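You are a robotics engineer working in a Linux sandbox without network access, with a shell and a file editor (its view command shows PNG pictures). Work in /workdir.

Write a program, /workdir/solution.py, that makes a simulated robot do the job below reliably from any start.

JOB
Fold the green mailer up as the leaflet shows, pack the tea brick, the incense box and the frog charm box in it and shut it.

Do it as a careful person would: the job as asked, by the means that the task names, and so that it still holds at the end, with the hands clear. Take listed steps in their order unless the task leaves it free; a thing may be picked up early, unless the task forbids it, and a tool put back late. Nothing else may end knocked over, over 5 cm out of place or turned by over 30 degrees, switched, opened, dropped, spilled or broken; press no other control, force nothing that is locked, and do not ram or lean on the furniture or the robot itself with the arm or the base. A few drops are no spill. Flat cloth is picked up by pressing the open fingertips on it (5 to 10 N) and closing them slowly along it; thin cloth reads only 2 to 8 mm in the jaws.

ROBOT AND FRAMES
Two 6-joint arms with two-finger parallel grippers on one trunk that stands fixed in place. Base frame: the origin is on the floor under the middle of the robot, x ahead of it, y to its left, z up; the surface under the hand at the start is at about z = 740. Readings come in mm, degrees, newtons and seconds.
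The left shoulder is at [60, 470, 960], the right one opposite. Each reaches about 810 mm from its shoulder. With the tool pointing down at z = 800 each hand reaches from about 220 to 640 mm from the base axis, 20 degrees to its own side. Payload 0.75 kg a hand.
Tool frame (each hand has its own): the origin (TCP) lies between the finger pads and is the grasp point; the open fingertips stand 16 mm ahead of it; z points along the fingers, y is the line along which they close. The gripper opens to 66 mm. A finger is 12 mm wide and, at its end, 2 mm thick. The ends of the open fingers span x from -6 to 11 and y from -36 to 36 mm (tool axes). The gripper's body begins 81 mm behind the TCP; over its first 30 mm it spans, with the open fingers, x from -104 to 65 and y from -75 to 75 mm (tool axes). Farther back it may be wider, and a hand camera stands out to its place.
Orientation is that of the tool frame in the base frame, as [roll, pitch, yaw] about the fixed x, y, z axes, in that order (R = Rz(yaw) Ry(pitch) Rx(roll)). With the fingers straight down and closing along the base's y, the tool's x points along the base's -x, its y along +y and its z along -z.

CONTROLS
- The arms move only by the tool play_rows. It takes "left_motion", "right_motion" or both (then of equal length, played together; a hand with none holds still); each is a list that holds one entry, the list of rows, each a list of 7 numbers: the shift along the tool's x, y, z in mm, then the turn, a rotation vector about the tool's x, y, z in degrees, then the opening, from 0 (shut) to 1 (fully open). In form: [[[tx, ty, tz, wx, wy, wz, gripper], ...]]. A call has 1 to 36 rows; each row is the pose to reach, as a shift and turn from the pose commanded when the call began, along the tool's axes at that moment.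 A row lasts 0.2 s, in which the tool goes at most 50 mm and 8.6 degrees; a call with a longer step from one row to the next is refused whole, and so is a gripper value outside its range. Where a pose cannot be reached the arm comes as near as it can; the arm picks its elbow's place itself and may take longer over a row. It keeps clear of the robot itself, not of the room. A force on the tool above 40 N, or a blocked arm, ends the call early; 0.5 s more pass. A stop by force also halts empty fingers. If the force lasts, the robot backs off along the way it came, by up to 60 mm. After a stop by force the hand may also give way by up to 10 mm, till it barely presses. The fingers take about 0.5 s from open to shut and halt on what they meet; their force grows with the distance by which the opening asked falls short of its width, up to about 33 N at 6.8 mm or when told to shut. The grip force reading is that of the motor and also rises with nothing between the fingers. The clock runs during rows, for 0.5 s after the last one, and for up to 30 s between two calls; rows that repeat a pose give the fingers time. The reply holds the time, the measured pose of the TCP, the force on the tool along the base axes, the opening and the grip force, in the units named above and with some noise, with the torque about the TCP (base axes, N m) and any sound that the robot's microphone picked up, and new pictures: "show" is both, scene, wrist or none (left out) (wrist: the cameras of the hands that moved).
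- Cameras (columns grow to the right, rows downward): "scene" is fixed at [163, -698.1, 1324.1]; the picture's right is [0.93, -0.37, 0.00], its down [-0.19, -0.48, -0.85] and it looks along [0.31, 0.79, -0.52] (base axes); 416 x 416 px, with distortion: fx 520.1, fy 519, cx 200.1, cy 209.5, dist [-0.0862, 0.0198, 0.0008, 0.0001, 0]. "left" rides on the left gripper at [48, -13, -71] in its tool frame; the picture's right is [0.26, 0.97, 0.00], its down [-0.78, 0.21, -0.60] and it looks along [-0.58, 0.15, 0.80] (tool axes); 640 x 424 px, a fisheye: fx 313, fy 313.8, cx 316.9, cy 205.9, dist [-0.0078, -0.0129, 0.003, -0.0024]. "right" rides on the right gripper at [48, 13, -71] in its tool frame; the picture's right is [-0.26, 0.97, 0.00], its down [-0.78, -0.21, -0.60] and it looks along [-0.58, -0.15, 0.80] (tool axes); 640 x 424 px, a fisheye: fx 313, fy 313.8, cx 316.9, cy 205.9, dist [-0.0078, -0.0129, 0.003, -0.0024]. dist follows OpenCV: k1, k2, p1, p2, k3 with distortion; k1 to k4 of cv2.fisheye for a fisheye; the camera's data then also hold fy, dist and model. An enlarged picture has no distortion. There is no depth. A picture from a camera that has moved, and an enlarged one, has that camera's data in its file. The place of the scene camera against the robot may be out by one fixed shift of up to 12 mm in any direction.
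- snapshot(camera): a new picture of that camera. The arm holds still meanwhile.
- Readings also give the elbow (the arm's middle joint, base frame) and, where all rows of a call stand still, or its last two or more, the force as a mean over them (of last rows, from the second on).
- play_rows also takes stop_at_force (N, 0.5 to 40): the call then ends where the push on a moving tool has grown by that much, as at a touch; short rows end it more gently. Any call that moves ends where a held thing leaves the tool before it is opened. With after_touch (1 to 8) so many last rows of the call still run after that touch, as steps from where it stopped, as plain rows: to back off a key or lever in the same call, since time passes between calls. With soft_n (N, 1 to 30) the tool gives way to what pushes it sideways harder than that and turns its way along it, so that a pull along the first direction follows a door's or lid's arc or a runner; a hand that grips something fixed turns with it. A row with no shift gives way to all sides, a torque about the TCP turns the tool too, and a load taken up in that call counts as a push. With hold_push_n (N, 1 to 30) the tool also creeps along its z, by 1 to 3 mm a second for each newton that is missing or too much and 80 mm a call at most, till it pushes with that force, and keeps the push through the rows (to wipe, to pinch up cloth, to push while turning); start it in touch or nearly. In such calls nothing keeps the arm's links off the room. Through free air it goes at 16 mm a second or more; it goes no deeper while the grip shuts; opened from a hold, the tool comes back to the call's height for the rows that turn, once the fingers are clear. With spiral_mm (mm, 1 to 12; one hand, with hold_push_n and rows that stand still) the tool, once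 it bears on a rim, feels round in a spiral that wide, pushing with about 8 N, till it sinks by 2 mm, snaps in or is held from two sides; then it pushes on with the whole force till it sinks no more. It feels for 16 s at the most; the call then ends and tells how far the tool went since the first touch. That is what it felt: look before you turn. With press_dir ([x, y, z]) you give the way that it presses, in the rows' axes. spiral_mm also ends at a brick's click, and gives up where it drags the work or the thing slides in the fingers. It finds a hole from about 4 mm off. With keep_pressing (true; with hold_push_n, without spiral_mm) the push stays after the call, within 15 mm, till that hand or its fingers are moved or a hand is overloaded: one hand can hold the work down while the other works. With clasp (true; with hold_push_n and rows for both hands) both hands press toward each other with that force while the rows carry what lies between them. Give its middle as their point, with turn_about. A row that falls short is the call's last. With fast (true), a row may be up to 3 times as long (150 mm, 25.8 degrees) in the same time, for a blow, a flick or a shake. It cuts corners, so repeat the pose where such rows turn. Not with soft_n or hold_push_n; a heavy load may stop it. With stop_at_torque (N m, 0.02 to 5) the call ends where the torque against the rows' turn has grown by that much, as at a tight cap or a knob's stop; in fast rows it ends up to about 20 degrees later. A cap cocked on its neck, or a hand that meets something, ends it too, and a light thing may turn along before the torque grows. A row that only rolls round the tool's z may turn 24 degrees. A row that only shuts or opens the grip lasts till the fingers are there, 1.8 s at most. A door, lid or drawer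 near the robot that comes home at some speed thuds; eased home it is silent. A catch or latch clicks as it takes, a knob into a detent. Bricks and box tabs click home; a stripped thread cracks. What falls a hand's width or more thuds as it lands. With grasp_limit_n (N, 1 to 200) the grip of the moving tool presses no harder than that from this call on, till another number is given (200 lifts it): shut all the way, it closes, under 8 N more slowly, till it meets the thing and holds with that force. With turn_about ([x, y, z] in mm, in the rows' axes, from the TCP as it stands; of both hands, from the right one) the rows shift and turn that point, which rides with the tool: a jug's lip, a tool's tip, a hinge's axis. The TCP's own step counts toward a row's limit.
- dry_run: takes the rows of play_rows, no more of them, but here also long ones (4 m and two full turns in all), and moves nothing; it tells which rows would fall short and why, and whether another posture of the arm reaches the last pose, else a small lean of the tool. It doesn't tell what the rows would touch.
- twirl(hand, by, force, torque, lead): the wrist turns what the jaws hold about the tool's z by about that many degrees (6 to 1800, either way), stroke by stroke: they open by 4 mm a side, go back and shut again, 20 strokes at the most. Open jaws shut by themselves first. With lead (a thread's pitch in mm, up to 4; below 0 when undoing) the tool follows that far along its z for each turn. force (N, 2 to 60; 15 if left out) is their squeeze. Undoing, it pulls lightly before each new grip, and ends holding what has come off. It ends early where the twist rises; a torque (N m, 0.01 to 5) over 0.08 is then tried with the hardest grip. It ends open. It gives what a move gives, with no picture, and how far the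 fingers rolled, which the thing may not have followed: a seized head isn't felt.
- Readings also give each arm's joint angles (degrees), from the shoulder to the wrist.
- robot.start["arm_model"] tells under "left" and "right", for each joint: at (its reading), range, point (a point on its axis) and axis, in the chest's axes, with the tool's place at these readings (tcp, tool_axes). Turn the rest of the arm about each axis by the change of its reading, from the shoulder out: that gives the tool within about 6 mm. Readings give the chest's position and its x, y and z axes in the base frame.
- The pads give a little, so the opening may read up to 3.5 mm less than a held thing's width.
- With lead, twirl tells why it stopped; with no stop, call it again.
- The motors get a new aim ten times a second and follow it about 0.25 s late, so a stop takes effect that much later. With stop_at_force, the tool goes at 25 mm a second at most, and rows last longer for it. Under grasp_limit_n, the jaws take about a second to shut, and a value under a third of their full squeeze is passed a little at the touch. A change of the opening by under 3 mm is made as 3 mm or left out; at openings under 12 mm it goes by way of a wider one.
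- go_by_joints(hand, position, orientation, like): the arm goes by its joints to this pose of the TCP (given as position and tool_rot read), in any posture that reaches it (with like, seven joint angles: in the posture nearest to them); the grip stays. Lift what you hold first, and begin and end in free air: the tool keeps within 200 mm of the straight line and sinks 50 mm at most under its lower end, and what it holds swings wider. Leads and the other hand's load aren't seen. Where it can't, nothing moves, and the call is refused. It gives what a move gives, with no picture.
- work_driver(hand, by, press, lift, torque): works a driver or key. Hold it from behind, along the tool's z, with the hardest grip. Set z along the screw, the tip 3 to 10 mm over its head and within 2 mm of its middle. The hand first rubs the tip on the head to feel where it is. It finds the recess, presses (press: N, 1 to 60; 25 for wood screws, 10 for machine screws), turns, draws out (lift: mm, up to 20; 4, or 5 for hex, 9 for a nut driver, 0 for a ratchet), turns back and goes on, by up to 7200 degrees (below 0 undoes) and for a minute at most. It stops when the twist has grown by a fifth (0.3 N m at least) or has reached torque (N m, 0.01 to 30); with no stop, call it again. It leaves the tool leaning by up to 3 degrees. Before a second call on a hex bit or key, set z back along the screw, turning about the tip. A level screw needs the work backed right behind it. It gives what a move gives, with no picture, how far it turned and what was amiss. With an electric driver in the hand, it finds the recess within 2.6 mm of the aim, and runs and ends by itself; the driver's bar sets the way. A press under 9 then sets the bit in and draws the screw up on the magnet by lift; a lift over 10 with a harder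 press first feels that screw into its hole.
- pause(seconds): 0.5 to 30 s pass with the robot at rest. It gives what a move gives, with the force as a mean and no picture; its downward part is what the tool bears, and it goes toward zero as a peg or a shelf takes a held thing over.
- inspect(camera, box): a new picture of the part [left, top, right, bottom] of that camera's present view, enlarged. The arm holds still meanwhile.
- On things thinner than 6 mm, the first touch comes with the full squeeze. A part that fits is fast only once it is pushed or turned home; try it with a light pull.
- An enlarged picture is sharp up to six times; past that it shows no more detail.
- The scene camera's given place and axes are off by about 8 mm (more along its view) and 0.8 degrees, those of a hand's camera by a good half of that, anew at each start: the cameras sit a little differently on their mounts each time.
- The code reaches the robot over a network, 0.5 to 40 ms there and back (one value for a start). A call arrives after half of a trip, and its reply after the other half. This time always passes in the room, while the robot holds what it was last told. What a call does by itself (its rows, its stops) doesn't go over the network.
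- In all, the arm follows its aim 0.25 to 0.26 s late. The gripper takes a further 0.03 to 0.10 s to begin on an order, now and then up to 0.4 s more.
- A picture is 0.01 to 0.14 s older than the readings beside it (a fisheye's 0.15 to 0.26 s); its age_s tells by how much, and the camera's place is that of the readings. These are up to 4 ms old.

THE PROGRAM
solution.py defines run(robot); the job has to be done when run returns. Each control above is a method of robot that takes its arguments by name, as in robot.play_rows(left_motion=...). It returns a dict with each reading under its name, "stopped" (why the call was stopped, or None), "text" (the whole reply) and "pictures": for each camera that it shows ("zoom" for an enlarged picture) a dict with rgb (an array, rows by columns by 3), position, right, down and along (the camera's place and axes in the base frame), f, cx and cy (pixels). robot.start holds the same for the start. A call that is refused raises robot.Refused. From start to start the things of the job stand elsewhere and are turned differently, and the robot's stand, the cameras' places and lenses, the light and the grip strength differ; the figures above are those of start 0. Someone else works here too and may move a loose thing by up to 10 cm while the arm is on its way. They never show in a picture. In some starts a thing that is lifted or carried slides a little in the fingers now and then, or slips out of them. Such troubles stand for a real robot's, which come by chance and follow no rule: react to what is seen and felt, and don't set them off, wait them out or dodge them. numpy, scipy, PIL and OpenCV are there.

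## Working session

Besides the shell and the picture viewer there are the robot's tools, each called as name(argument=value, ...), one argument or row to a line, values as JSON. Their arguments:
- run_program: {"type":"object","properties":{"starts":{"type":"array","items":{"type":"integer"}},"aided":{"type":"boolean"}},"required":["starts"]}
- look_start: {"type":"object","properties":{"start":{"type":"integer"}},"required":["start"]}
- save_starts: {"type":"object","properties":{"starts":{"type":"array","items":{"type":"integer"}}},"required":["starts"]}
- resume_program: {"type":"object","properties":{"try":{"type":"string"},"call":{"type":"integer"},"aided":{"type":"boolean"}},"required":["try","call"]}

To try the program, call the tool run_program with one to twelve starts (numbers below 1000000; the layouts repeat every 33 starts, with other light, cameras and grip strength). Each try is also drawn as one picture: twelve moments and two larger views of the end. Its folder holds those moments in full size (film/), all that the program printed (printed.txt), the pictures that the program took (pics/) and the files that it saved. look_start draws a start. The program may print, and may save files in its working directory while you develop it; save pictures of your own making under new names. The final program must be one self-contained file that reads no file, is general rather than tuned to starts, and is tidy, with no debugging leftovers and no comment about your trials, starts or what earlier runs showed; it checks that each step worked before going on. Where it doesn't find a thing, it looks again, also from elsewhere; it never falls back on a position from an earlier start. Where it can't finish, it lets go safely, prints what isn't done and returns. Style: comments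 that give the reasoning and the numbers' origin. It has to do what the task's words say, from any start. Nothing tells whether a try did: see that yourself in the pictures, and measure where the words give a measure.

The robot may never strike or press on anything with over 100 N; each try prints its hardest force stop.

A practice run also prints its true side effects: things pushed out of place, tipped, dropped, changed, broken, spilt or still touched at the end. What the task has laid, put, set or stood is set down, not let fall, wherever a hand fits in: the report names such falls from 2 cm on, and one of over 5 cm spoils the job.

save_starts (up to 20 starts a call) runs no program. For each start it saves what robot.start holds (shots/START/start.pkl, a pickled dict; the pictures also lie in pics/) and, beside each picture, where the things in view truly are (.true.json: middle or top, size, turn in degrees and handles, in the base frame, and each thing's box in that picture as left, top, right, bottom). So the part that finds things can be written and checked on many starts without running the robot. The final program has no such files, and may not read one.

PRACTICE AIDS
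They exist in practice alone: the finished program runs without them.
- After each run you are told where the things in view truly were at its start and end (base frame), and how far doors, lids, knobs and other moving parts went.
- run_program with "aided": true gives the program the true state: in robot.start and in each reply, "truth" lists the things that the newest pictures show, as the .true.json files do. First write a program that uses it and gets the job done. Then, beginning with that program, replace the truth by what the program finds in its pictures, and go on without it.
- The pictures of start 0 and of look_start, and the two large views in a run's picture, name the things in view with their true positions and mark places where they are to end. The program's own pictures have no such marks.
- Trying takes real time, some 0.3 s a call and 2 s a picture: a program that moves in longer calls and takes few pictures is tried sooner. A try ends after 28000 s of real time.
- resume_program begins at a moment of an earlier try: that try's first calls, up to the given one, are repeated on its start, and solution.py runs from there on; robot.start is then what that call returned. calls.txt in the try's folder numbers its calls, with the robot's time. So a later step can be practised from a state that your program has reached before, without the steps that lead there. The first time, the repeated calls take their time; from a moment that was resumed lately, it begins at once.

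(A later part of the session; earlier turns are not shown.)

run_program(
  starts=[445,20011,31337,86420,150003,222229,314159,471100,555019,640027,808088,999331],
)

```text
start 445: the program ran to its end; ended at 1873 s after 632 calls; force stops 0; side effects: none; picture: runs/145_start445/film.png
truly, at the start (base frame, mm): green mailer middle [330.0, -129.0, 741.0], turned -86.0 degrees; tea brick middle [437.0, 205.0, 748.0], turned -101.0 degrees; green mailer inside top [334.0, -129.0, 743.0], turned -86.0 degrees; incense box middle [341.0, -417.0, 748.0], turned -5.0 degrees; frog charm box middle [468.0, -385.0, 748.0], turned -30.0 degrees; green mailer left outer wall middle [321.0, -8.0, 741.0], turned to -0.0 degrees (shut 90.0, open 0.0); green mailer left wall top middle [318.0, 29.0, 741.0], turned to -0.0 degrees (shut 90.0, open 0.0); green mailer left front ear middle [240.0, -29.0, 741.0], turned to -0.0 degrees (shut 90.0, open 0.0); green mailer right inner wall middle [345.0, -323.0, 741.0], turned to -0.0 degrees (shut 90.0, open 0.0); green mailer left inner wall middle [315.0, 65.0, 741.0], turned to -0.0 degrees (shut 90.0, open 0.0); green mailer right wall top middle [342.0, -288.0, 741.0], turned to -0.0 degrees (shut 90.0, open 0.0); green mailer right outer wall middle [340.0, -251.0, 741.0], turned to -0.0 degrees (shut 90.0, open 0.0); green mailer left back ear middle [404.0, -16.0, 741.0], turned to 0.0 degrees (shut 90.0, open 0.0); green mailer front wall middle [247.0, -136.0, 741.0], turned to 0.0 degrees (shut 90.0, open 0.0); green mailer right front ear middle [256.0, -242.0, 741.0], turned to -0.0 degrees (shut 90.0, open 0.0); green mailer right back ear middle [421.0, -230.0, 741.0], turned to 0.0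 degrees (shut 90.0, open 0.0)
truly, at the end (base frame, mm): green mailer right wall top middle [392.0, -86.0, 808.0], turned to 93.7 degrees (shut 90.0, open 0.0); green mailer left wall top middle [405.0, 83.0, 808.0], turned to 94.8 degrees (shut 90.0, open 0.0); green mailer right outer wall middle [391.0, -90.0, 775.0], turned to 89.6 degrees (shut 90.0, open 0.0); green mailer right lid wing middle [394.0, -77.0, 782.0], turned to 93.9 degrees (shut 90.0, open 0.0); green mailer right inner wall middle [392.0, -83.0, 775.0], turned to 85.7 degrees (shut 90.0, open 0.0); green mailer left outer wall middle [406.0, 87.0, 775.0], turned to 89.6 degrees (shut 90.0, open 0.0); green mailer left lid wing middle [407.0, 75.0, 782.0], turned to 91.1 degrees (shut 90.0, open 0.0); green mailer left inner wall middle [405.0, 80.0, 775.0], turned to 84.5 degrees (shut 90.0, open 0.0); green mailer lid middle [399.0, -1.0, 806.0], turned to 91.5 degrees (shut 90.0, open 0.0); green mailer front wall middle [348.0, 3.0, 775.0], turned to 89.2 degrees (shut 90.0, open 0.0); green mailer tuck flap middle [351.0, 2.0, 774.0], turned to 88.1 degrees (shut 90.0, open 0.0); green mailer back wall middle [448.0, -5.0, 775.0], turned to 91.1 degrees (shut 90.0, open 0.0); white mug lid middle [295.0, 440.0, 755.0], turned -90.0 degrees; clear cover middle [440.0, 515.0, 796.0], turned -90.0 degrees; steel infuser middle [295.0, 530.0, 760.0], turned -90.0 degrees; small teal cup middle [400.0, -550.0, 759.0], turned -90.0 degrees
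truly, parts that move: green mailer left outer wall turns from 90 (shut) to 0 (open) degrees: -0 at the start, -0 to 90.5 on the way, 89.6 at the end; green mailer left wall top turns from 90 (shut) to 0 (open) degrees: -0 at the start, -0.5 to 106 on the way, 94.8 at the end; green mailer left front ear turns from 90 (shut) to 0 (open) degrees: -0 at the start, -28.9 to 172 on the way, 89.4 at the end; green mailer right inner wall turns from 90 (shut) to 0 (open) degrees: -0 at the start, -0 to 112.4 on the way, 85.7 at the end; green mailer left inner wall turns from 90 (shut) to 0 (open) degrees: -0 at the start, -0 to 111.8 on the way, 84.5 at the end; green mailer right wall top turns from 90 (shut) to 0 (open) degrees: -0 at the start, -0.2 to 100.7 on the way, 93.7 at the end; green mailer right outer wall turns from 90 (shut) to 0 (open) degrees: -0 at the start, -0 to 90.4 on the way, 89.6 at the end; green mailer left back ear turns from 90 (shut) to 0 (open) degrees: 0 at the start, -29.5 to 171.8 on the way, 89.5 at the end
The mailer is folded, packed and shut.

start 20011: the program ran to its end; ended at 2053 s after 710 calls; force stops 0; side effects: none; picture: runs/145_start20011/film.png
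truly, at the start (base frame, mm): green mailer middle [338.0, 37.0, 741.0], turned -81.0 degrees; tea brick middle [495.0, 279.0, 748.0], turned -47.0 degrees; green mailer inside top [342.0, 38.0, 743.0], turned -81.0 degrees; incense box middle [460.0, -280.0, 748.0], turned 115.0 degrees; frog charm box middle [507.0, -137.0, 748.0], turned 34.0 degrees; green mailer left outer wall middle [318.0, 157.0, 741.0], turned to -0.0 degrees (shut 90.0, open 0.0); green mailer left wall top middle [312.0, 194.0, 741.0], turned to -0.0 degrees (shut 90.0, open 0.0); green mailer left back ear middle [402.0, 156.0, 741.0], turned to 0.0 degrees (shut 90.0, open 0.0); green mailer left inner wall middle [306.0, 229.0, 741.0], turned to -0.0 degrees (shut 90.0, open 0.0); green mailer left front ear middle [239.0, 129.0, 741.0], turned to -0.0 degrees (shut 90.0, open 0.0); green mailer right inner wall middle [370.0, -155.0, 741.0], turned to -0.0 degrees (shut 90.0, open 0.0); green mailer right wall top middle [364.0, -120.0, 741.0], turned to -0.0 degrees (shut 90.0, open 0.0); green mailer back wall middle [421.0, 51.0, 741.0], turned to -0.0 degrees (shut 90.0, open 0.0); green mailer right outer wall middle [358.0, -83.0, 741.0], turned to -0.0 degrees (shut 90.0, open 0.0); green mailer front wall middle [256.0, 23.0, 741.0], turned to 0.0 degrees (shut 90.0, open 0.0); green mailer left lid wing middle [485.0, 164.0, 741.0], turned to 0.0 degrees (shut 90.0, open 0.0)
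truly, at the end (base frame, mm): green mailer right wall top middle [409.0, -92.0, 808.0], turned to 94.8 degrees (shut 90.0, open 0.0); green mailer left wall top middle [400.0, 78.0, 808.0], turned to 94.8 degrees (shut 90.0, open 0.0); green mailer right outer wall middle [409.0, -95.0, 775.0], turned to 89.6 degrees (shut 90.0, open 0.0); green mailer right lid wing middle [411.0, -84.0, 782.0], turned to 89.9 degrees (shut 90.0, open 0.0); green mailer right inner wall middle [409.0, -88.0, 775.0], turned to 84.6 degrees (shut 90.0, open 0.0); green mailer left outer wall middle [400.0, 82.0, 775.0], turned to 89.6 degrees (shut 90.0, open 0.0); green mailer left lid wing middle [403.0, 71.0, 782.0], turned to 89.1 degrees (shut 90.0, open 0.0); green mailer left inner wall middle [400.0, 75.0, 775.0], turned to 84.5 degrees (shut 90.0, open 0.0); green mailer lid middle [405.0, -7.0, 806.0], turned to 91.5 degrees (shut 90.0, open 0.0); green mailer front wall middle [354.0, -9.0, 775.0], turned to 89.2 degrees (shut 90.0, open 0.0); green mailer tuck flap middle [357.0, -9.0, 774.0], turned to 88.1 degrees (shut 90.0, open 0.0); green mailer back wall middle [454.0, -4.0, 775.0], turned to 91.1 degrees (shut 90.0, open 0.0); small teal cup middle [400.0, -450.0, 759.0], turned -90.0 degrees; small yellow cup middle [310.0, -450.0, 759.0], turned -90.0 degrees; small white cup middle [490.0, -450.0, 759.0], turned -90.0 degrees; stepped side middle [425.0, -540.0, 811.0], turned -90.0 degrees
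truly, parts that move: green mailer left outer wall turns from 90 (shut) to 0 (open) degrees: -0 at the start, -0 to 90.4 on the way, 89.6 at the end; green mailer left wall top turns from 90 (shut) to 0 (open) degrees: -0 at the start, -0.2 to 104.6 on the way, 94.8 at the end; green mailer left back ear turns from 90 (shut) to 0 (open) degrees: 0 at the start, -28.5 to 171.9 on the way, 89.5 at the end; green mailer left inner wall turns from 90 (shut) to 0 (open) degrees: -0 at the start, -0 to 111 on the way, 84.5 at the end; green mailer left front ear turns from 90 (shut) to 0 (open) degrees: -0 at the start, -28.5 to 170.7 on the way, 89.4 at the end; green mailer right inner wall turns from 90 (shut) to 0 (open) degrees: -0 at the start, -0 to 111.1 on the way, 84.6 at the end; green mailer right wall top turns from 90 (shut) to 0 (open) degrees: -0 at the start, -0.2 to 99.2 on the way, 94.8 at the end; green mailer back wall turns from 90 (shut) to 0 (open) degrees: -0 at the start, -0 to 149 on the way, 91.1 at the end
A setback in setting the incense box aside: a move was cut short: stopped in row 18 (right hand): the held thing left the tool; the commanded pose is now the measured one.
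The mailer is folded, packed and shut.

start 31337: the program ran to its end; ended at 1955 s after 673 calls; force stops 0; side effects: none; picture: runs/145_start31337/film.png
truly, at the start (base frame, mm): green mailer middle [243.0, -48.0, 741.0], turned -82.0 degrees; tea brick middle [483.0, 245.0, 748.0], turned -84.0 degrees; green mailer inside top [247.0, -48.0, 743.0], turned -82.0 degrees; incense box middle [467.0, -272.0, 748.0], turned -176.0 degrees; frog charm box middle [383.0, -267.0, 748.0], turned 99.0 degrees; green mailer right inner wall middle [269.0, -241.0, 741.0], turned to -0.0 degrees (shut 90.0, open 0.0); green mailer right wall top middle [264.0, -206.0, 741.0], turned to -0.0 degrees (shut 90.0, open 0.0); green mailer right back ear middle [339.0, -144.0, 741.0], turned to 0.0 degrees (shut 90.0, open 0.0); green mailer right outer wall middle [259.0, -169.0, 741.0], turned to -0.0 degrees (shut 90.0, open 0.0); green mailer left back ear middle [311.0, 69.0, 741.0], turned to 0.0 degrees (shut 90.0, open 0.0); green mailer left outer wall middle [227.0, 73.0, 741.0], turned to -0.0 degrees (shut 90.0, open 0.0); green mailer right lid wing middle [421.0, -127.0, 741.0], turned to 0.0 degrees (shut 90.0, open 0.0); green mailer left wall top middle [222.0, 109.0, 741.0], turned to -0.0 degrees (shut 90.0, open 0.0); small teal cup middle [400.0, -450.0, 759.0], turned -90.0 degrees; green mailer left inner wall middle [218.0, 145.0, 741.0], turned to -0.0 degrees (shut 90.0, open 0.0); small yellow cup middle [310.0, -450.0, 759.0], turned -90.0 degrees
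truly, at the end (base frame, mm): green mailer right wall top middle [396.0, -86.0, 808.0], turned to 94.7 degrees (shut 90.0, open 0.0); green mailer left wall top middle [406.0, 85.0, 809.0], turned to 88.9 degrees (shut 90.0, open 0.0); green mailer right outer wall middle [396.0, -89.0, 775.0], turned to 89.6 degrees (shut 90.0, open 0.0); green mailer right lid wing middle [399.0, -76.0, 782.0], turned to 92.7 degrees (shut 90.0, open 0.0); green mailer right inner wall middle [396.0, -82.0, 775.0], turned to 84.7 degrees (shut 90.0, open 0.0); green mailer left outer wall middle [406.0, 88.0, 775.0], turned to 89.6 degrees (shut 90.0, open 0.0); green mailer left lid wing middle [407.0, 77.0, 782.0], turned to 89.1 degrees (shut 90.0, open 0.0); green mailer left inner wall middle [405.0, 81.0, 776.0], turned to 90.5 degrees (shut 90.0, open 0.0); green mailer lid middle [401.0, -1.0, 806.0], turned to 91.5 degrees (shut 90.0, open 0.0); green mailer front wall middle [350.0, 2.0, 775.0], turned to 89.2 degrees (shut 90.0, open 0.0); green mailer tuck flap middle [353.0, 2.0, 774.0], turned to 88.1 degrees (shut 90.0, open 0.0); green mailer back wall middle [451.0, -3.0, 775.0], turned to 91.1 degrees (shut 90.0, open 0.0); small teal cup middle [400.0, -450.0, 759.0], turned -90.0 degrees; small yellow cup middle [310.0, -450.0, 759.0], turned -90.0 degrees; small white cup middle [490.0, -450.0, 759.0], turned -90.0 degrees; stepped side middle [425.0, -540.0, 811.0], turned -90.0 degrees
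truly, parts that move: green mailer right inner wall turns from 90 (shut) to 0 (open) degrees: -0 at the start, -0 to 113.9 on the way, 84.7 at the end; green mailer right wall top turns from 90 (shut) to 0 (open) degrees: -0 at the start, -0.6 to 106.6 on the way, 94.7 at the end; green mailer right back ear turns from 90 (shut) to 0 (open) degrees: 0 at the start, -29.2 to 170.2 on the way, 89.5 at the end; green mailer right outer wall turns from 90 (shut) to 0 (open) degrees: -0 at the start, -0 to 90.4 on the way, 89.6 at the end; green mailer left back ear turns from 90 (shut) to 0 (open) degrees: 0 at the start, -29.2 to 169.5 on the way, 89.4 at the end; green mailer left outer wall turns from 90 (shut) to 0 (open) degrees: -0 at the start, -0 to 90.4 on the way, 89.6 at the end; green mailer right lid wing turns from 90 (shut) to 0 (open) degrees: 0 at the start, 0 to 170.5 on the way, 92.7 at the end; green mailer left wall top turns from 90 (shut) to 0 (open) degrees: -0 at the start, -0.6 to 113.3 on the way, 88.9 at the end
The mailer is folded, packed and shut.

start 86420: the program ran to its end; ended at 1915 s after 665 calls; force stops 0; side effects: none; picture: runs/145_start86420/film.png
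truly, at the start (base frame, mm): green mailer middle [270.0, -117.0, 741.0], turned -104.0 degrees; tea brick middle [521.0, 165.0, 748.0], turned -107.0 degrees; green mailer inside top [274.0, -118.0, 743.0], turned -104.0 degrees; incense box middle [504.0, -309.0, 748.0], turned 30.0 degrees; frog charm box middle [329.0, -368.0, 748.0], turned 126.0 degrees; green mailer left outer wall middle [298.0, 1.0, 741.0], turned to -0.0 degrees (shut 90.0, open 0.0); green mailer left wall top middle [307.0, 37.0, 741.0], turned to -0.0 degrees (shut 90.0, open 0.0); green mailer left front ear middle [214.0, 6.0, 741.0], turned to -0.0 degrees (shut 90.0, open 0.0); green mailer left back ear middle [375.0, -33.0, 741.0], turned to 0.0 degrees (shut 90.0, open 0.0); green mailer left inner wall middle [315.0, 72.0, 741.0], turned to -0.0 degrees (shut 90.0, open 0.0); green mailer front wall middle [188.0, -98.0, 741.0], turned to 0.0 degrees (shut 90.0, open 0.0); green mailer back wall middle [351.0, -137.0, 741.0], turned to -0.0 degrees (shut 90.0, open 0.0); green mailer left lid wing middle [455.0, -57.0, 741.0], turned to 0.0 degrees (shut 90.0, open 0.0); green mailer lid middle [431.0, -156.0, 741.0], turned to -0.0 degrees (shut 90.0, open 0.0); green mailer right lid wing middle [407.0, -255.0, 741.0], turned to 0.0 degrees (shut 90.0, open 0.0); green mailer right outer wall middle [241.0, -236.0, 741.0], turned to -0.0 degrees (shut 90.0, open 0.0)
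truly, at the end (base frame, mm): green mailer left wall top middle [405.0, 86.0, 809.0], turned to 89.9 degrees (shut 90.0, open 0.0); green mailer right wall top middle [404.0, -85.0, 809.0], turned to 89.3 degrees (shut 90.0, open 0.0); green mailer left outer wall middle [405.0, 89.0, 775.0], turned to 89.6 degrees (shut 90.0, open 0.0); green mailer left lid wing middle [407.0, 76.0, 782.0], turned to 94.3 degrees (shut 90.0, open 0.0); green mailer left inner wall middle [405.0, 82.0, 776.0], turned to 89.5 degrees (shut 90.0, open 0.0); green mailer right outer wall middle [404.0, -88.0, 775.0], turned to 89.6 degrees (shut 90.0, open 0.0); green mailer right lid wing middle [406.0, -75.0, 782.0], turned to 93.4 degrees (shut 90.0, open 0.0); green mailer right inner wall middle [404.0, -81.0, 776.0], turned to 90.1 degrees (shut 90.0, open 0.0); green mailer lid middle [405.0, 1.0, 806.0], turned to 91.5 degrees (shut 90.0, open 0.0); green mailer front wall middle [354.0, 1.0, 775.0], turned to 89.2 degrees (shut 90.0, open 0.0); green mailer tuck flap middle [357.0, 1.0, 774.0], turned to 88.1 degrees (shut 90.0, open 0.0); green mailer back wall middle [455.0, 0.0, 775.0], turned to 91.1 degrees (shut 90.0, open 0.0); white mug lid middle [295.0, 440.0, 755.0], turned -90.0 degrees; clear cover middle [440.0, 515.0, 796.0], turned -90.0 degrees; steel infuser middle [295.0, 530.0, 760.0], turned -90.0 degrees; small teal cup middle [400.0, -550.0, 759.0], turned -90.0 degrees
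truly, parts that move: green mailer left outer wall turns from 90 (shut) to 0 (open) degrees: -0 at the start, -4.7 to 90.5 on the way, 89.6 at the end; green mailer left wall top turns from 90 (shut) to 0 (open) degrees: -0 at the start, -0.3 to 105.6 on the way, 89.9 at the end; green mailer left front ear turns from 90 (shut) to 0 (open) degrees: -0 at the start, -30 to 172 on the way, 89.4 at the end; green mailer left back ear turns from 90 (shut) to 0 (open) degrees: 0 at the start, -32.7 to 170.7 on the way, 89.4 at the end; green mailer left inner wall turns from 90 (shut) to 0 (open) degrees: -0 at the start, -0 to 113.9 on the way, 89.5 at the end; green mailer front wall turns from 90 (shut) to 0 (open) degrees: 0 at the start, 0 to 149.6 on the way, 89.2 at the end; green mailer back wall turns from 90 (shut) to 0 (open) degrees: -0 at the start, -0 to 150.2 on the way, 91.1 at the end; green mailer left lid wing turns from 90 (shut) to 0 (open) degrees: 0 at the start, 0 to 169.8 on the way, 94.3 at the end
The mailer is folded, packed and shut.

start 150003: the program ran to its end; ended at 1884 s after 644 calls; force stops 0; side effects: none; picture: runs/145_start150003/film.png
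truly, at the start (base frame, mm): green mailer middle [311.0, -37.0, 741.0], turned -87.0 degrees; tea brick middle [470.0, 244.0, 748.0], turned 100.0 degrees; green mailer inside top [315.0, -37.0, 743.0], turned -87.0 degrees; incense box middle [585.0, -205.0, 748.0], turned -34.0 degrees; frog charm box middle [539.0, -322.0, 748.0], turned -45.0 degrees; green mailer left wall top middle [303.0, 122.0, 741.0], turned to -0.0 degrees (shut 90.0, open 0.0); green mailer left outer wall middle [305.0, 85.0, 741.0], turned to -0.0 degrees (shut 90.0, open 0.0); green mailer left inner wall middle [301.0, 158.0, 741.0], turned to -0.0 degrees (shut 90.0, open 0.0); green mailer left back ear middle [388.0, 74.0, 741.0], turned to 0.0 degrees (shut 90.0, open 0.0); green mailer left front ear middle [223.0, 66.0, 741.0], turned to -0.0 degrees (shut 90.0, open 0.0); green mailer left lid wing middle [471.0, 73.0, 741.0], turned to 0.0 degrees (shut 90.0, open 0.0); green mailer back wall middle [395.0, -33.0, 741.0], turned to -0.0 degrees (shut 90.0, open 0.0); green mailer front wall middle [227.0, -41.0, 741.0], turned to 0.0 degrees (shut 90.0, open 0.0); green mailer right inner wall middle [321.0, -232.0, 741.0], turned to -0.0 degrees (shut 90.0, open 0.0); green mailer lid middle [477.0, -29.0, 741.0], turned to -0.0 degrees (shut 90.0, open 0.0); green mailer right wall top middle [319.0, -196.0, 741.0], turned to -0.0 degrees (shut 90.0, open 0.0)
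truly, at the end (base frame, mm): green mailer left wall top middle [411.0, 91.0, 808.0], turned to 94.8 degrees (shut 90.0, open 0.0); green mailer right wall top middle [394.0, -79.0, 808.0], turned to 94.8 degrees (shut 90.0, open 0.0); green mailer right outer wall middle [394.0, -82.0, 775.0], turned to 89.6 degrees (shut 90.0, open 0.0); green mailer left outer wall middle [411.0, 94.0, 775.0], turned to 89.6 degrees (shut 90.0, open 0.0); green mailer right lid wing middle [397.0, -71.0, 782.0], turned to 89.8 degrees (shut 90.0, open 0.0); green mailer left lid wing middle [412.0, 81.0, 782.0], turned to 92.7 degrees (shut 90.0, open 0.0); green mailer right inner wall middle [394.0, -75.0, 775.0], turned to 84.6 degrees (shut 90.0, open 0.0); green mailer left inner wall middle [411.0, 87.0, 775.0], turned to 84.6 degrees (shut 90.0, open 0.0); green mailer lid middle [403.0, 6.0, 806.0], turned to 91.4 degrees (shut 90.0, open 0.0); green mailer front wall middle [352.0, 11.0, 775.0], turned to 89.2 degrees (shut 90.0, open 0.0); green mailer tuck flap middle [355.0, 11.0, 774.0], turned to 88.3 degrees (shut 90.0, open 0.0); green mailer back wall middle [452.0, 1.0, 775.0], turned to 91.1 degrees (shut 90.0, open 0.0); white mug lid middle [345.0, 490.0, 755.0], turned -90.0 degrees; small yellow cup middle [360.0, -500.0, 759.0], turned -90.0 degrees; small teal cup middle [450.0, -500.0, 759.0], turned -90.0 degrees; small white cup middle [540.0, -500.0, 759.0], turned -90.0 degrees
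truly, parts that move: green mailer left wall top turns from 90 (shut) to 0 (open) degrees: -0 at the start, -0.3 to 99.2 on the way, 94.8 at the end; green mailer left outer wall turns from 90 (shut) to 0 (open) degrees: -0 at the start, -0 to 90.6 on the way, 89.6 at the end; green mailer left inner wall turns from 90 (shut) to 0 (open) degrees: -0 at the start, -0 to 113.3 on the way, 84.6 at the end; green mailer left back ear turns from 90 (shut) to 0 (open) degrees: 0 at the start, -30.3 to 172 on the way, 89.5 at the end; green mailer left front ear turns from 90 (shut) to 0 (open) degrees: -0 at the start, -26 to 171.7 on the way, 89.4 at the end; green mailer left lid wing turns from 90 (shut) to 0 (open) degrees: 0 at the start, 0 to 167.5 on the way, 92.7 at the end; green mailer back wall turns from 90 (shut) to 0 (open) degrees: -0 at the start, -0 to 149.6 on the way, 91.1 at the end; green mailer front wall turns from 90 (shut) to 0 (open) degrees: 0 at the start, 0 to 148.1 on the way, 89.2 at the end
The mailer is folded, packed and shut.

start 222229: the program ran to its end; ended at 2306 s after 818 calls; force stops 0; side effects: none; picture: runs/145_start222229/film.png
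truly, at the start (base frame, mm): green mailer middle [317.0, 63.0, 741.0], turned -125.0 degrees; tea brick middle [414.0, 347.0, 748.0], turned -149.0 degrees; green mailer inside top [320.0, 61.0, 743.0], turned -125.0 degrees; incense box middle [614.0, -191.0, 748.0], turned 3.0 degrees; frog charm box middle [319.0, -303.0, 748.0], turned 161.0 degrees; green mailer right lid wing middle [394.0, -116.0, 741.0], turned to 0.0 degrees (shut 90.0, open 0.0); green mailer right back ear middle [323.0, -72.0, 741.0], turned to 0.0 degrees (shut 90.0, open 0.0); green mailer left front ear middle [311.0, 198.0, 741.0], turned to -0.0 degrees (shut 90.0, open 0.0); green mailer left outer wall middle [387.0, 163.0, 741.0], turned to -0.0 degrees (shut 90.0, open 0.0); green mailer lid middle [453.0, -33.0, 741.0], turned to -0.0 degrees (shut 90.0, open 0.0); green mailer front wall middle [248.0, 111.0, 741.0], turned to 0.0 degrees (shut 90.0, open 0.0); green mailer tuck flap middle [517.0, -78.0, 741.0], turned to -0.0 degrees (shut 90.0, open 0.0); green mailer left wall top middle [408.0, 193.0, 741.0], turned to -0.0 degrees (shut 90.0, open 0.0); green mailer right wall top middle [226.0, -67.0, 741.0], turned to -0.0 degrees (shut 90.0, open 0.0); green mailer left inner wall middle [429.0, 222.0, 741.0], turned to -0.0 degrees (shut 90.0, open 0.0); green mailer right inner wall middle [205.0, -97.0, 741.0], turned to -0.0 degrees (shut 90.0, open 0.0)
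truly, at the end (base frame, mm): green mailer right wall top middle [398.0, -95.0, 808.0], turned to 94.8 degrees (shut 90.0, open 0.0); green mailer left wall top middle [400.0, 76.0, 808.0], turned to 91.0 degrees (shut 90.0, open 0.0); green mailer right outer wall middle [398.0, -98.0, 775.0], turned to 89.6 degrees (shut 90.0, open 0.0); green mailer left outer wall middle [400.0, 79.0, 775.0], turned to 89.6 degrees (shut 90.0, open 0.0); green mailer right lid wing middle [400.0, -85.0, 782.0], turned to 93.4 degrees (shut 90.0, open 0.0); green mailer left lid wing middle [401.0, 68.0, 782.0], turned to 90.3 degrees (shut 90.0, open 0.0); green mailer right inner wall middle [398.0, -91.0, 775.0], turned to 84.5 degrees (shut 90.0, open 0.0); green mailer left inner wall middle [399.0, 72.0, 776.0], turned to 88.4 degrees (shut 90.0, open 0.0); green mailer lid middle [399.0, -9.0, 806.0], turned to 91.5 degrees (shut 90.0, open 0.0); green mailer front wall middle [348.0, -9.0, 775.0], turned to 89.2 degrees (shut 90.0, open 0.0); green mailer tuck flap middle [351.0, -9.0, 774.0], turned to 88.1 degrees (shut 90.0, open 0.0); green mailer back wall middle [448.0, -10.0, 775.0], turned to 91.1 degrees (shut 90.0, open 0.0); small yellow cup middle [360.0, -450.0, 759.0], turned -90.0 degrees; small teal cup middle [450.0, -450.0, 759.0], turned -90.0 degrees; small white cup middle [540.0, -450.0, 759.0], turned -90.0 degrees; white mug lid middle [345.0, 540.0, 755.0], turned -90.0 degrees
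truly, parts that move: green mailer right lid wing turns from 90 (shut) to 0 (open) degrees: 0 at the start, -0.2 to 171.1 on the way, 93.4 at the end; green mailer right back ear turns from 90 (shut) to 0 (open) degrees: 0 at the start, -31.9 to 169 on the way, 89.5 at the end; green mailer left front ear turns from 90 (shut) to 0 (open) degrees: -0 at the start, -26.4 to 171.6 on the way, 89.4 at the end; green mailer left outer wall turns from 90 (shut) to 0 (open) degrees: -0 at the start, -0.1 to 90.6 on the way, 89.6 at the end; green mailer lid turns from 90 (shut) to 0 (open) degrees: -0 at the start, -2.3 to 91.5 on the way, 91.5 at the end; green mailer front wall turns from 90 (shut) to 0 (open) degrees: 0 at the start, 0 to 148.2 on the way, 89.2 at the end; green mailer tuck flap turns from 90 (shut) to 0 (open) degrees: -0 at the start, -17.9 to 128.3 on the way, 88.1 at the end; green mailer left wall top turns from 90 (shut) to 0 (open) degrees: -0 at the start, -0.7 to 100.9 on the way, 91 at the end
The mailer is folded, packed and shut.

start 314159: the program ran to its end; ended at 1992 s after 688 calls; force stops 0; side effects: none; picture: runs/145_start314159/film.png
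truly, at the start (base frame, mm): green mailer middle [338.0, -19.0, 741.0], turned -52.0 degrees; tea brick middle [389.0, 294.0, 748.0], turned 169.0 degrees; green mailer inside top [341.0, -17.0, 743.0], turned -52.0 degrees; incense box middle [584.0, -216.0, 748.0], turned 17.0 degrees; frog charm box middle [373.0, -248.0, 748.0], turned -164.0 degrees; green mailer right front ear middle [340.0, -155.0, 741.0], turned to -0.0 degrees (shut 90.0, open 0.0); green mailer right wall top middle [437.0, -144.0, 741.0], turned to -0.0 degrees (shut 90.0, open 0.0); green mailer right inner wall middle [459.0, -172.0, 741.0], turned to -0.0 degrees (shut 90.0, open 0.0); green mailer right outer wall middle [414.0, -115.0, 741.0], turned to -0.0 degrees (shut 90.0, open 0.0); green mailer left back ear middle [337.0, 116.0, 741.0], turned to 0.0 degrees (shut 90.0, open 0.0); green mailer front wall middle [273.0, -71.0, 741.0], turned to 0.0 degrees (shut 90.0, open 0.0); green mailer left outer wall middle [263.0, 76.0, 741.0], turned to -0.0 degrees (shut 90.0, open 0.0); green mailer left lid wing middle [406.0, 163.0, 741.0], turned to 0.0 degrees (shut 90.0, open 0.0); green mailer left wall top middle [240.0, 105.0, 741.0], turned to -0.0 degrees (shut 90.0, open 0.0); green mailer left inner wall middle [218.0, 134.0, 741.0], turned to -0.0 degrees (shut 90.0, open 0.0); green mailer back wall middle [404.0, 33.0, 741.0], turned to -0.0 degrees (shut 90.0, open 0.0)
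truly, at the end (base frame, mm): green mailer right wall top middle [393.0, -84.0, 808.0], turned to 94.8 degrees (shut 90.0, open 0.0); green mailer left wall top middle [410.0, 86.0, 808.0], turned to 94.8 degrees (shut 90.0, open 0.0); green mailer right outer wall middle [392.0, -87.0, 775.0], turned to 89.6 degrees (shut 90.0, open 0.0); green mailer right lid wing middle [396.0, -75.0, 782.0], turned to 90.8 degrees (shut 90.0, open 0.0); green mailer right inner wall middle [393.0, -80.0, 775.0], turned to 84.6 degrees (shut 90.0, open 0.0); green mailer left outer wall middle [410.0, 89.0, 775.0], turned to 89.6 degrees (shut 90.0, open 0.0); green mailer left lid wing middle [411.0, 77.0, 782.0], turned to 91.7 degrees (shut 90.0, open 0.0); green mailer left inner wall middle [409.0, 82.0, 775.0], turned to 84.5 degrees (shut 90.0, open 0.0); green mailer lid middle [401.0, 1.0, 806.0], turned to 91.5 degrees (shut 90.0, open 0.0); green mailer front wall middle [350.0, 6.0, 775.0], turned to 89.2 degrees (shut 90.0, open 0.0); green mailer back wall middle [451.0, -4.0, 775.0], turned to 91.1 degrees (shut 90.0, open 0.0); small yellow cup middle [360.0, -500.0, 759.0], turned -90.0 degrees; white mug lid middle [345.0, 490.0, 755.0], turned -90.0 degrees; small teal cup middle [450.0, -500.0, 759.0], turned -90.0 degrees; small white cup middle [540.0, -500.0, 759.0], turned -90.0 degrees; clear cover middle [490.0, 565.0, 796.0], turned -90.0 degrees
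truly, parts that move: green mailer right front ear turns from 90 (shut) to 0 (open) degrees: -0 at the start, -27.4 to 171.7 on the way, 89.4 at the end; green mailer right wall top turns from 90 (shut) to 0 (open) degrees: -0 at the start, -0.1 to 99.1 on the way, 94.8 at the end; green mailer right inner wall turns from 90 (shut) to 0 (open) degrees: -0 at the start, -0 to 110.4 on the way, 84.6 at the end; green mailer right outer wall turns from 90 (shut) to 0 (open) degrees: -0 at the start, -0.2 to 90.4 on the way, 89.6 at the end; green mailer left back ear turns from 90 (shut) to 0 (open) degrees: 0 at the start, -34.4 to 171.8 on the way, 89.5 at the end; green mailer front wall turns from 90 (shut) to 0 (open) degrees: 0 at the start, 0 to 148.6 on the way, 89.2 at the end; green mailer left outer wall turns from 90 (shut) to 0 (open) degrees: -0 at the start, -0 to 90.5 on the way, 89.6 at the end; green mailer left lid wing turns from 90 (shut) to 0 (open) degrees: 0 at the start, 0 to 172 on the way, 91.7 at the end
The mailer is folded, packed and shut.

start 471100: the program ran to its end; ended at 1996 s after 688 calls; force stops 0; side effects: none; picture: runs/145_start471100/film.png
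truly, at the start (base frame, mm): green mailer middle [298.0, 32.0, 741.0], turned -69.0 degrees; tea brick middle [406.0, 322.0, 748.0], turned -40.0 degrees; green mailer inside top [302.0, 33.0, 743.0], turned -69.0 degrees; incense box middle [542.0, -233.0, 748.0], turned 124.0 degrees; frog charm box middle [325.0, -260.0, 748.0], turned 68.0 degrees; green mailer left back ear middle [336.0, 161.0, 741.0], turned to 0.0 degrees (shut 90.0, open 0.0); green mailer back wall middle [376.0, 62.0, 741.0], turned to -0.0 degrees (shut 90.0, open 0.0); green mailer left outer wall middle [254.0, 145.0, 741.0], turned to -0.0 degrees (shut 90.0, open 0.0); green mailer left wall top middle [240.0, 180.0, 741.0], turned to -0.0 degrees (shut 90.0, open 0.0); green mailer left lid wing middle [416.0, 186.0, 741.0], turned to 0.0 degrees (shut 90.0, open 0.0); green mailer lid middle [453.0, 92.0, 741.0], turned to -0.0 degrees (shut 90.0, open 0.0); green mailer left inner wall middle [227.0, 213.0, 741.0], turned to -0.0 degrees (shut 90.0, open 0.0); green mailer left front ear middle [182.0, 102.0, 741.0], turned to -0.0 degrees (shut 90.0, open 0.0); green mailer front wall middle [220.0, 1.0, 741.0], turned to 0.0 degrees (shut 90.0, open 0.0); green mailer right back ear middle [414.0, -38.0, 741.0], turned to 0.0 degrees (shut 90.0, open 0.0); green mailer right outer wall middle [342.0, -82.0, 741.0], turned to -0.0 degrees (shut 90.0, open 0.0)
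truly, at the end (base frame, mm): green mailer right wall top middle [393.0, -89.0, 808.0], turned to 94.8 degrees (shut 90.0, open 0.0); green mailer left wall top middle [404.0, 81.0, 809.0], turned to 89.2 degrees (shut 90.0, open 0.0); green mailer right outer wall middle [393.0, -93.0, 775.0], turned to 89.6 degrees (shut 90.0, open 0.0); green mailer right lid wing middle [396.0, -80.0, 782.0], turned to 93.1 degrees (shut 90.0, open 0.0); green mailer left outer wall middle [404.0, 84.0, 775.0], turned to 89.6 degrees (shut 90.0, open 0.0); green mailer right inner wall middle [394.0, -86.0, 775.0], turned to 84.6 degrees (shut 90.0, open 0.0); green mailer left lid wing middle [406.0, 71.0, 782.0], turned to 93.3 degrees (shut 90.0, open 0.0); green mailer left inner wall middle [404.0, 77.0, 776.0], turned to 90.2 degrees (shut 90.0, open 0.0); green mailer lid middle [399.0, -4.0, 806.0], turned to 91.5 degrees (shut 90.0, open 0.0); green mailer front wall middle [348.0, -1.0, 775.0], turned to 89.2 degrees (shut 90.0, open 0.0); green mailer tuck flap middle [351.0, -1.0, 774.0], turned to 88.1 degrees (shut 90.0, open 0.0); green mailer back wall middle [449.0, -7.0, 775.0], turned to 91.1 degrees (shut 90.0, open 0.0); white mug lid middle [295.0, 490.0, 755.0], turned -90.0 degrees; small teal cup middle [400.0, -500.0, 759.0], turned -90.0 degrees; small yellow cup middle [310.0, -500.0, 759.0], turned -90.0 degrees; small white cup middle [490.0, -500.0, 759.0], turned -90.0 degrees
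truly, parts that move: green mailer left back ear turns from 90 (shut) to 0 (open) degrees: 0 at the start, -31.7 to 171.3 on the way, 89.4 at the end; green mailer back wall turns from 90 (shut) to 0 (open) degrees: -0 at the start, -0 to 150 on the way, 91.1 at the end; green mailer left outer wall turns from 90 (shut) to 0 (open) degrees: -0 at the start, -0 to 90.4 on the way, 89.6 at the end; green mailer left wall top turns from 90 (shut) to 0 (open) degrees: -0 at the start, -0.4 to 109.1 on the way, 89.2 at the end; green mailer left lid wing turns from 90 (shut) to 0 (open) degrees: 0 at the start, 0 to 169.6 on the way, 93.3 at the end; green mailer lid turns from 90 (shut) to 0 (open) degrees: -0 at the start, -2 to 91.5 on the way, 91.5 at the end; green mailer left inner wall turns from 90 (shut) to 0 (open) degrees: -0 at the start, -0 to 110.7 on the way, 90.2 at the end; green mailer left front ear turns from 90 (shut) to 0 (open) degrees: -0 at the start, -28.7 to 169.3 on the way, 89.4 at the end
A setback in packing the incense box: a move was cut short: stopped in row 7 (right hand): the held thing left the tool; the commanded pose is now the measured one.
The mailer is folded, packed and shut.

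start 555019: the program ran to its end; ended at 1948 s after 666 calls; force stops 0; side effects: none; picture: runs/145_start555019/film.png
truly, at the start (base frame, mm): green mailer middle [298.0, 32.0, 741.0], turned -69.0 degrees; tea brick middle [406.0, 322.0, 748.0], turned -40.0 degrees; green mailer inside top [302.0, 33.0, 743.0], turned -69.0 degrees; incense box middle [542.0, -233.0, 748.0], turned 124.0 degrees; frog charm box middle [325.0, -260.0, 748.0], turned 68.0 degrees; green mailer left back ear middle [336.0, 162.0, 741.0], turned to 0.0 degrees (shut 90.0, open 0.0); green mailer left lid wing middle [416.0, 187.0, 741.0], turned to 0.0 degrees (shut 90.0, open 0.0); green mailer right inner wall middle [368.0, -150.0, 741.0], turned to -0.0 degrees (shut 90.0, open 0.0); green mailer back wall middle [376.0, 62.0, 741.0], turned to -0.0 degrees (shut 90.0, open 0.0); green mailer lid middle [453.0, 92.0, 741.0], turned to -0.0 degrees (shut 90.0, open 0.0); green mailer right wall top middle [355.0, -116.0, 741.0], turned to -0.0 degrees (shut 90.0, open 0.0); green mailer left outer wall middle [254.0, 146.0, 741.0], turned to -0.0 degrees (shut 90.0, open 0.0); green mailer left wall top middle [240.0, 180.0, 741.0], turned to -0.0 degrees (shut 90.0, open 0.0); green mailer right outer wall middle [342.0, -82.0, 741.0], turned to -0.0 degrees (shut 90.0, open 0.0); green mailer left inner wall middle [227.0, 213.0, 741.0], turned to -0.0 degrees (shut 90.0, open 0.0); green mailer tuck flap middle [526.0, 121.0, 741.0], turned to -0.0 degrees (shut 90.0, open 0.0)
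truly, at the end (base frame, mm): green mailer left wall top middle [404.0, 84.0, 808.0], turned to 91.7 degrees (shut 90.0, open 0.0); green mailer right wall top middle [394.0, -86.0, 808.0], turned to 94.8 degrees (shut 90.0, open 0.0); green mailer left outer wall middle [404.0, 88.0, 775.0], turned to 89.6 degrees (shut 90.0, open 0.0); green mailer right outer wall middle [394.0, -89.0, 775.0], turned to 89.6 degrees (shut 90.0, open 0.0); green mailer left lid wing middle [406.0, 75.0, 782.0], turned to 92.2 degrees (shut 90.0, open 0.0); green mailer right lid wing middle [396.0, -76.0, 782.0], turned to 94.5 degrees (shut 90.0, open 0.0); green mailer left inner wall middle [404.0, 81.0, 776.0], turned to 87.7 degrees (shut 90.0, open 0.0); green mailer right inner wall middle [394.0, -82.0, 775.0], turned to 84.6 degrees (shut 90.0, open 0.0); green mailer lid middle [399.0, -1.0, 806.0], turned to 91.5 degrees (shut 90.0, open 0.0); green mailer front wall middle [348.0, 2.0, 775.0], turned to 89.2 degrees (shut 90.0, open 0.0); green mailer tuck flap middle [351.0, 2.0, 774.0], turned to 88.1 degrees (shut 90.0, open 0.0); green mailer back wall middle [449.0, -4.0, 775.0], turned to 91.1 degrees (shut 90.0, open 0.0); white mug lid middle [295.0, 490.0, 755.0], turned -90.0 degrees; small teal cup middle [400.0, -500.0, 759.0], turned -90.0 degrees; small yellow cup middle [310.0, -500.0, 759.0], turned -90.0 degrees; small white cup middle [490.0, -500.0, 759.0], turned -90.0 degrees
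truly, parts that move: green mailer left back ear turns from 90 (shut) to 0 (open) degrees: 0 at the start, -32.9 to 172 on the way, 89.5 at the end; green mailer left lid wing turns from 90 (shut) to 0 (open) degrees: 0 at the start, 0 to 169.1 on the way, 92.2 at the end; green mailer right inner wall turns from 90 (shut) to 0 (open) degrees: -0 at the start, -0 to 113.7 on the way, 84.6 at the end; green mailer back wall turns from 90 (shut) to 0 (open) degrees: -0 at the start, -0 to 150.2 on the way, 91.1 at the end; green mailer lid turns from 90 (shut) to 0 (open) degrees: -0 at the start, -2.1 to 91.5 on the way, 91.5 at the end; green mailer right wall top turns from 90 (shut) to 0 (open) degrees: -0 at the start, -0.6 to 108.3 on the way, 94.8 at the end; green mailer left outer wall turns from 90 (shut) to 0 (open) degrees: -0 at the start, -0 to 90.4 on the way, 89.6 at the end; green mailer left wall top turns from 90 (shut) to 0 (open) degrees: -0 at the start, -0.1 to 108.3 on the way, 91.7 at the end
The mailer is folded, packed and shut.

start 640027: the program ran to its end; ended at 1983 s after 692 calls; force stops 0; side effects: none; picture: runs/145_start640027/film.png
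truly, at the start (base frame, mm): green mailer middle [298.0, 32.0, 741.0], turned -69.0 degrees; tea brick middle [406.0, 322.0, 748.0], turned -40.0 degrees; green mailer inside top [302.0, 33.0, 743.0], turned -69.0 degrees; incense box middle [542.0, -233.0, 748.0], turned 124.0 degrees; frog charm box middle [325.0, -260.0, 748.0], turned 68.0 degrees; green mailer right inner wall middle [368.0, -150.0, 741.0], turned to -0.0 degrees (shut 90.0, open 0.0); green mailer right wall top middle [355.0, -116.0, 741.0], turned to -0.0 degrees (shut 90.0, open 0.0); green mailer left back ear middle [336.0, 162.0, 741.0], turned to 0.0 degrees (shut 90.0, open 0.0); green mailer left outer wall middle [254.0, 146.0, 741.0], turned to -0.0 degrees (shut 90.0, open 0.0); green mailer left wall top middle [240.0, 180.0, 741.0], turned to -0.0 degrees (shut 90.0, open 0.0); green mailer right outer wall middle [342.0, -82.0, 741.0], turned to -0.0 degrees (shut 90.0, open 0.0); green mailer back wall middle [376.0, 62.0, 741.0], turned to -0.0 degrees (shut 90.0, open 0.0); green mailer left lid wing middle [416.0, 187.0, 741.0], turned to 0.0 degrees (shut 90.0, open 0.0); green mailer left inner wall middle [227.0, 213.0, 741.0], turned to -0.0 degrees (shut 90.0, open 0.0); green mailer right front ear middle [260.0, -98.0, 741.0], turned to -0.0 degrees (shut 90.0, open 0.0); green mailer right back ear middle [414.0, -38.0, 741.0], turned to 0.0 degrees (shut 90.0, open 0.0)
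truly, at the end (base frame, mm): green mailer left wall top middle [410.0, 92.0, 808.0], turned to 94.8 degrees (shut 90.0, open 0.0); green mailer right wall top middle [396.0, -78.0, 808.0], turned to 94.8 degrees (shut 90.0, open 0.0); green mailer left outer wall middle [410.0, 95.0, 775.0], turned to 89.6 degrees (shut 90.0, open 0.0); green mailer left lid wing middle [411.0, 82.0, 782.0], turned to 92.1 degrees (shut 90.0, open 0.0); green mailer left inner wall middle [410.0, 88.0, 775.0], turned to 84.5 degrees (shut 90.0, open 0.0); green mailer right outer wall middle [395.0, -81.0, 775.0], turned to 89.6 degrees (shut 90.0, open 0.0); green mailer right lid wing middle [398.0, -70.0, 782.0], turned to 90.5 degrees (shut 90.0, open 0.0); green mailer right inner wall middle [396.0, -74.0, 775.0], turned to 84.6 degrees (shut 90.0, open 0.0); green mailer lid middle [403.0, 7.0, 806.0], turned to 91.5 degrees (shut 90.0, open 0.0); green mailer front wall middle [352.0, 11.0, 775.0], turned to 89.2 degrees (shut 90.0, open 0.0); green mailer tuck flap middle [355.0, 11.0, 774.0], turned to 88.1 degrees (shut 90.0, open 0.0); green mailer back wall middle [453.0, 3.0, 775.0], turned to 91.1 degrees (shut 90.0, open 0.0); white mug lid middle [295.0, 490.0, 755.0], turned -90.0 degrees; small teal cup middle [400.0, -500.0, 759.0], turned -90.0 degrees; small yellow cup middle [310.0, -500.0, 759.0], turned -90.0 degrees; small white cup middle [490.0, -500.0, 759.0], turned -90.0 degrees
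truly, parts that move: green mailer right inner wall turns from 90 (shut) to 0 (open) degrees: -0 at the start, -0 to 113.3 on the way, 84.6 at the end; green mailer right wall top turns from 90 (shut) to 0 (open) degrees: -0 at the start, -0.7 to 103 on the way, 94.8 at the end; green mailer left back ear turns from 90 (shut) to 0 (open) degrees: 0 at the start, -27.9 to 172 on the way, 89.5 at the end; green mailer left outer wall turns from 90 (shut) to 0 (open) degrees: -0 at the start, -0 to 90.4 on the way, 89.6 at the end; green mailer left wall top turns from 90 (shut) to 0 (open) degrees: -0 at the start, -0.1 to 110.1 on the way, 94.8 at the end; green mailer right outer wall turns from 90 (shut) to 0 (open) degrees: -0 at the start, -2.1 to 90.4 on the way, 89.6 at the end; green mailer back wall turns from 90 (shut) to 0 (open) degrees: -0 at the start, -0 to 148.9 on the way, 91.1 at the end; green mailer left lid wing turns from 90 (shut) to 0 (open) degrees: 0 at the start, 0 to 170.5 on the way, 92.1 at the end
The mailer is folded, packed and shut.

start 808088: the program ran to its end; ended at 1977 s after 680 calls; force stops 0; side effects: none; picture: runs/145_start808088/film.png
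truly, at the start (base frame, mm): green mailer middle [382.0, -42.0, 741.0], turned -116.0 degrees; tea brick middle [390.0, 269.0, 748.0], turned 23.0 degrees; green mailer inside top [385.0, -43.0, 743.0], turned -116.0 degrees; incense box middle [407.0, -294.0, 748.0], turned 151.0 degrees; frog charm box middle [547.0, -289.0, 748.0], turned -166.0 degrees; green mailer left front ear middle [355.0, 91.0, 741.0], turned to -0.0 degrees (shut 90.0, open 0.0); green mailer front wall middle [307.0, -5.0, 741.0], turned to 0.0 degrees (shut 90.0, open 0.0); green mailer left outer wall middle [435.0, 68.0, 741.0], turned to -0.0 degrees (shut 90.0, open 0.0); green mailer left wall top middle [452.0, 101.0, 741.0], turned to -0.0 degrees (shut 90.0, open 0.0); green mailer left inner wall middle [467.0, 133.0, 741.0], turned to -0.0 degrees (shut 90.0, open 0.0); green mailer right lid wing middle [486.0, -206.0, 741.0], turned to 0.0 degrees (shut 90.0, open 0.0); green mailer right back ear middle [409.0, -174.0, 741.0], turned to 0.0 degrees (shut 90.0, open 0.0); green mailer left back ear middle [503.0, 18.0, 741.0], turned to 0.0 degrees (shut 90.0, open 0.0); green mailer right inner wall middle [296.0, -217.0, 741.0], turned to -0.0 degrees (shut 90.0, open 0.0); green mailer right wall top middle [312.0, -184.0, 741.0], turned to -0.0 degrees (shut 90.0, open 0.0); green mailer back wall middle [457.0, -79.0, 741.0], turned to -0.0 degrees (shut 90.0, open 0.0)
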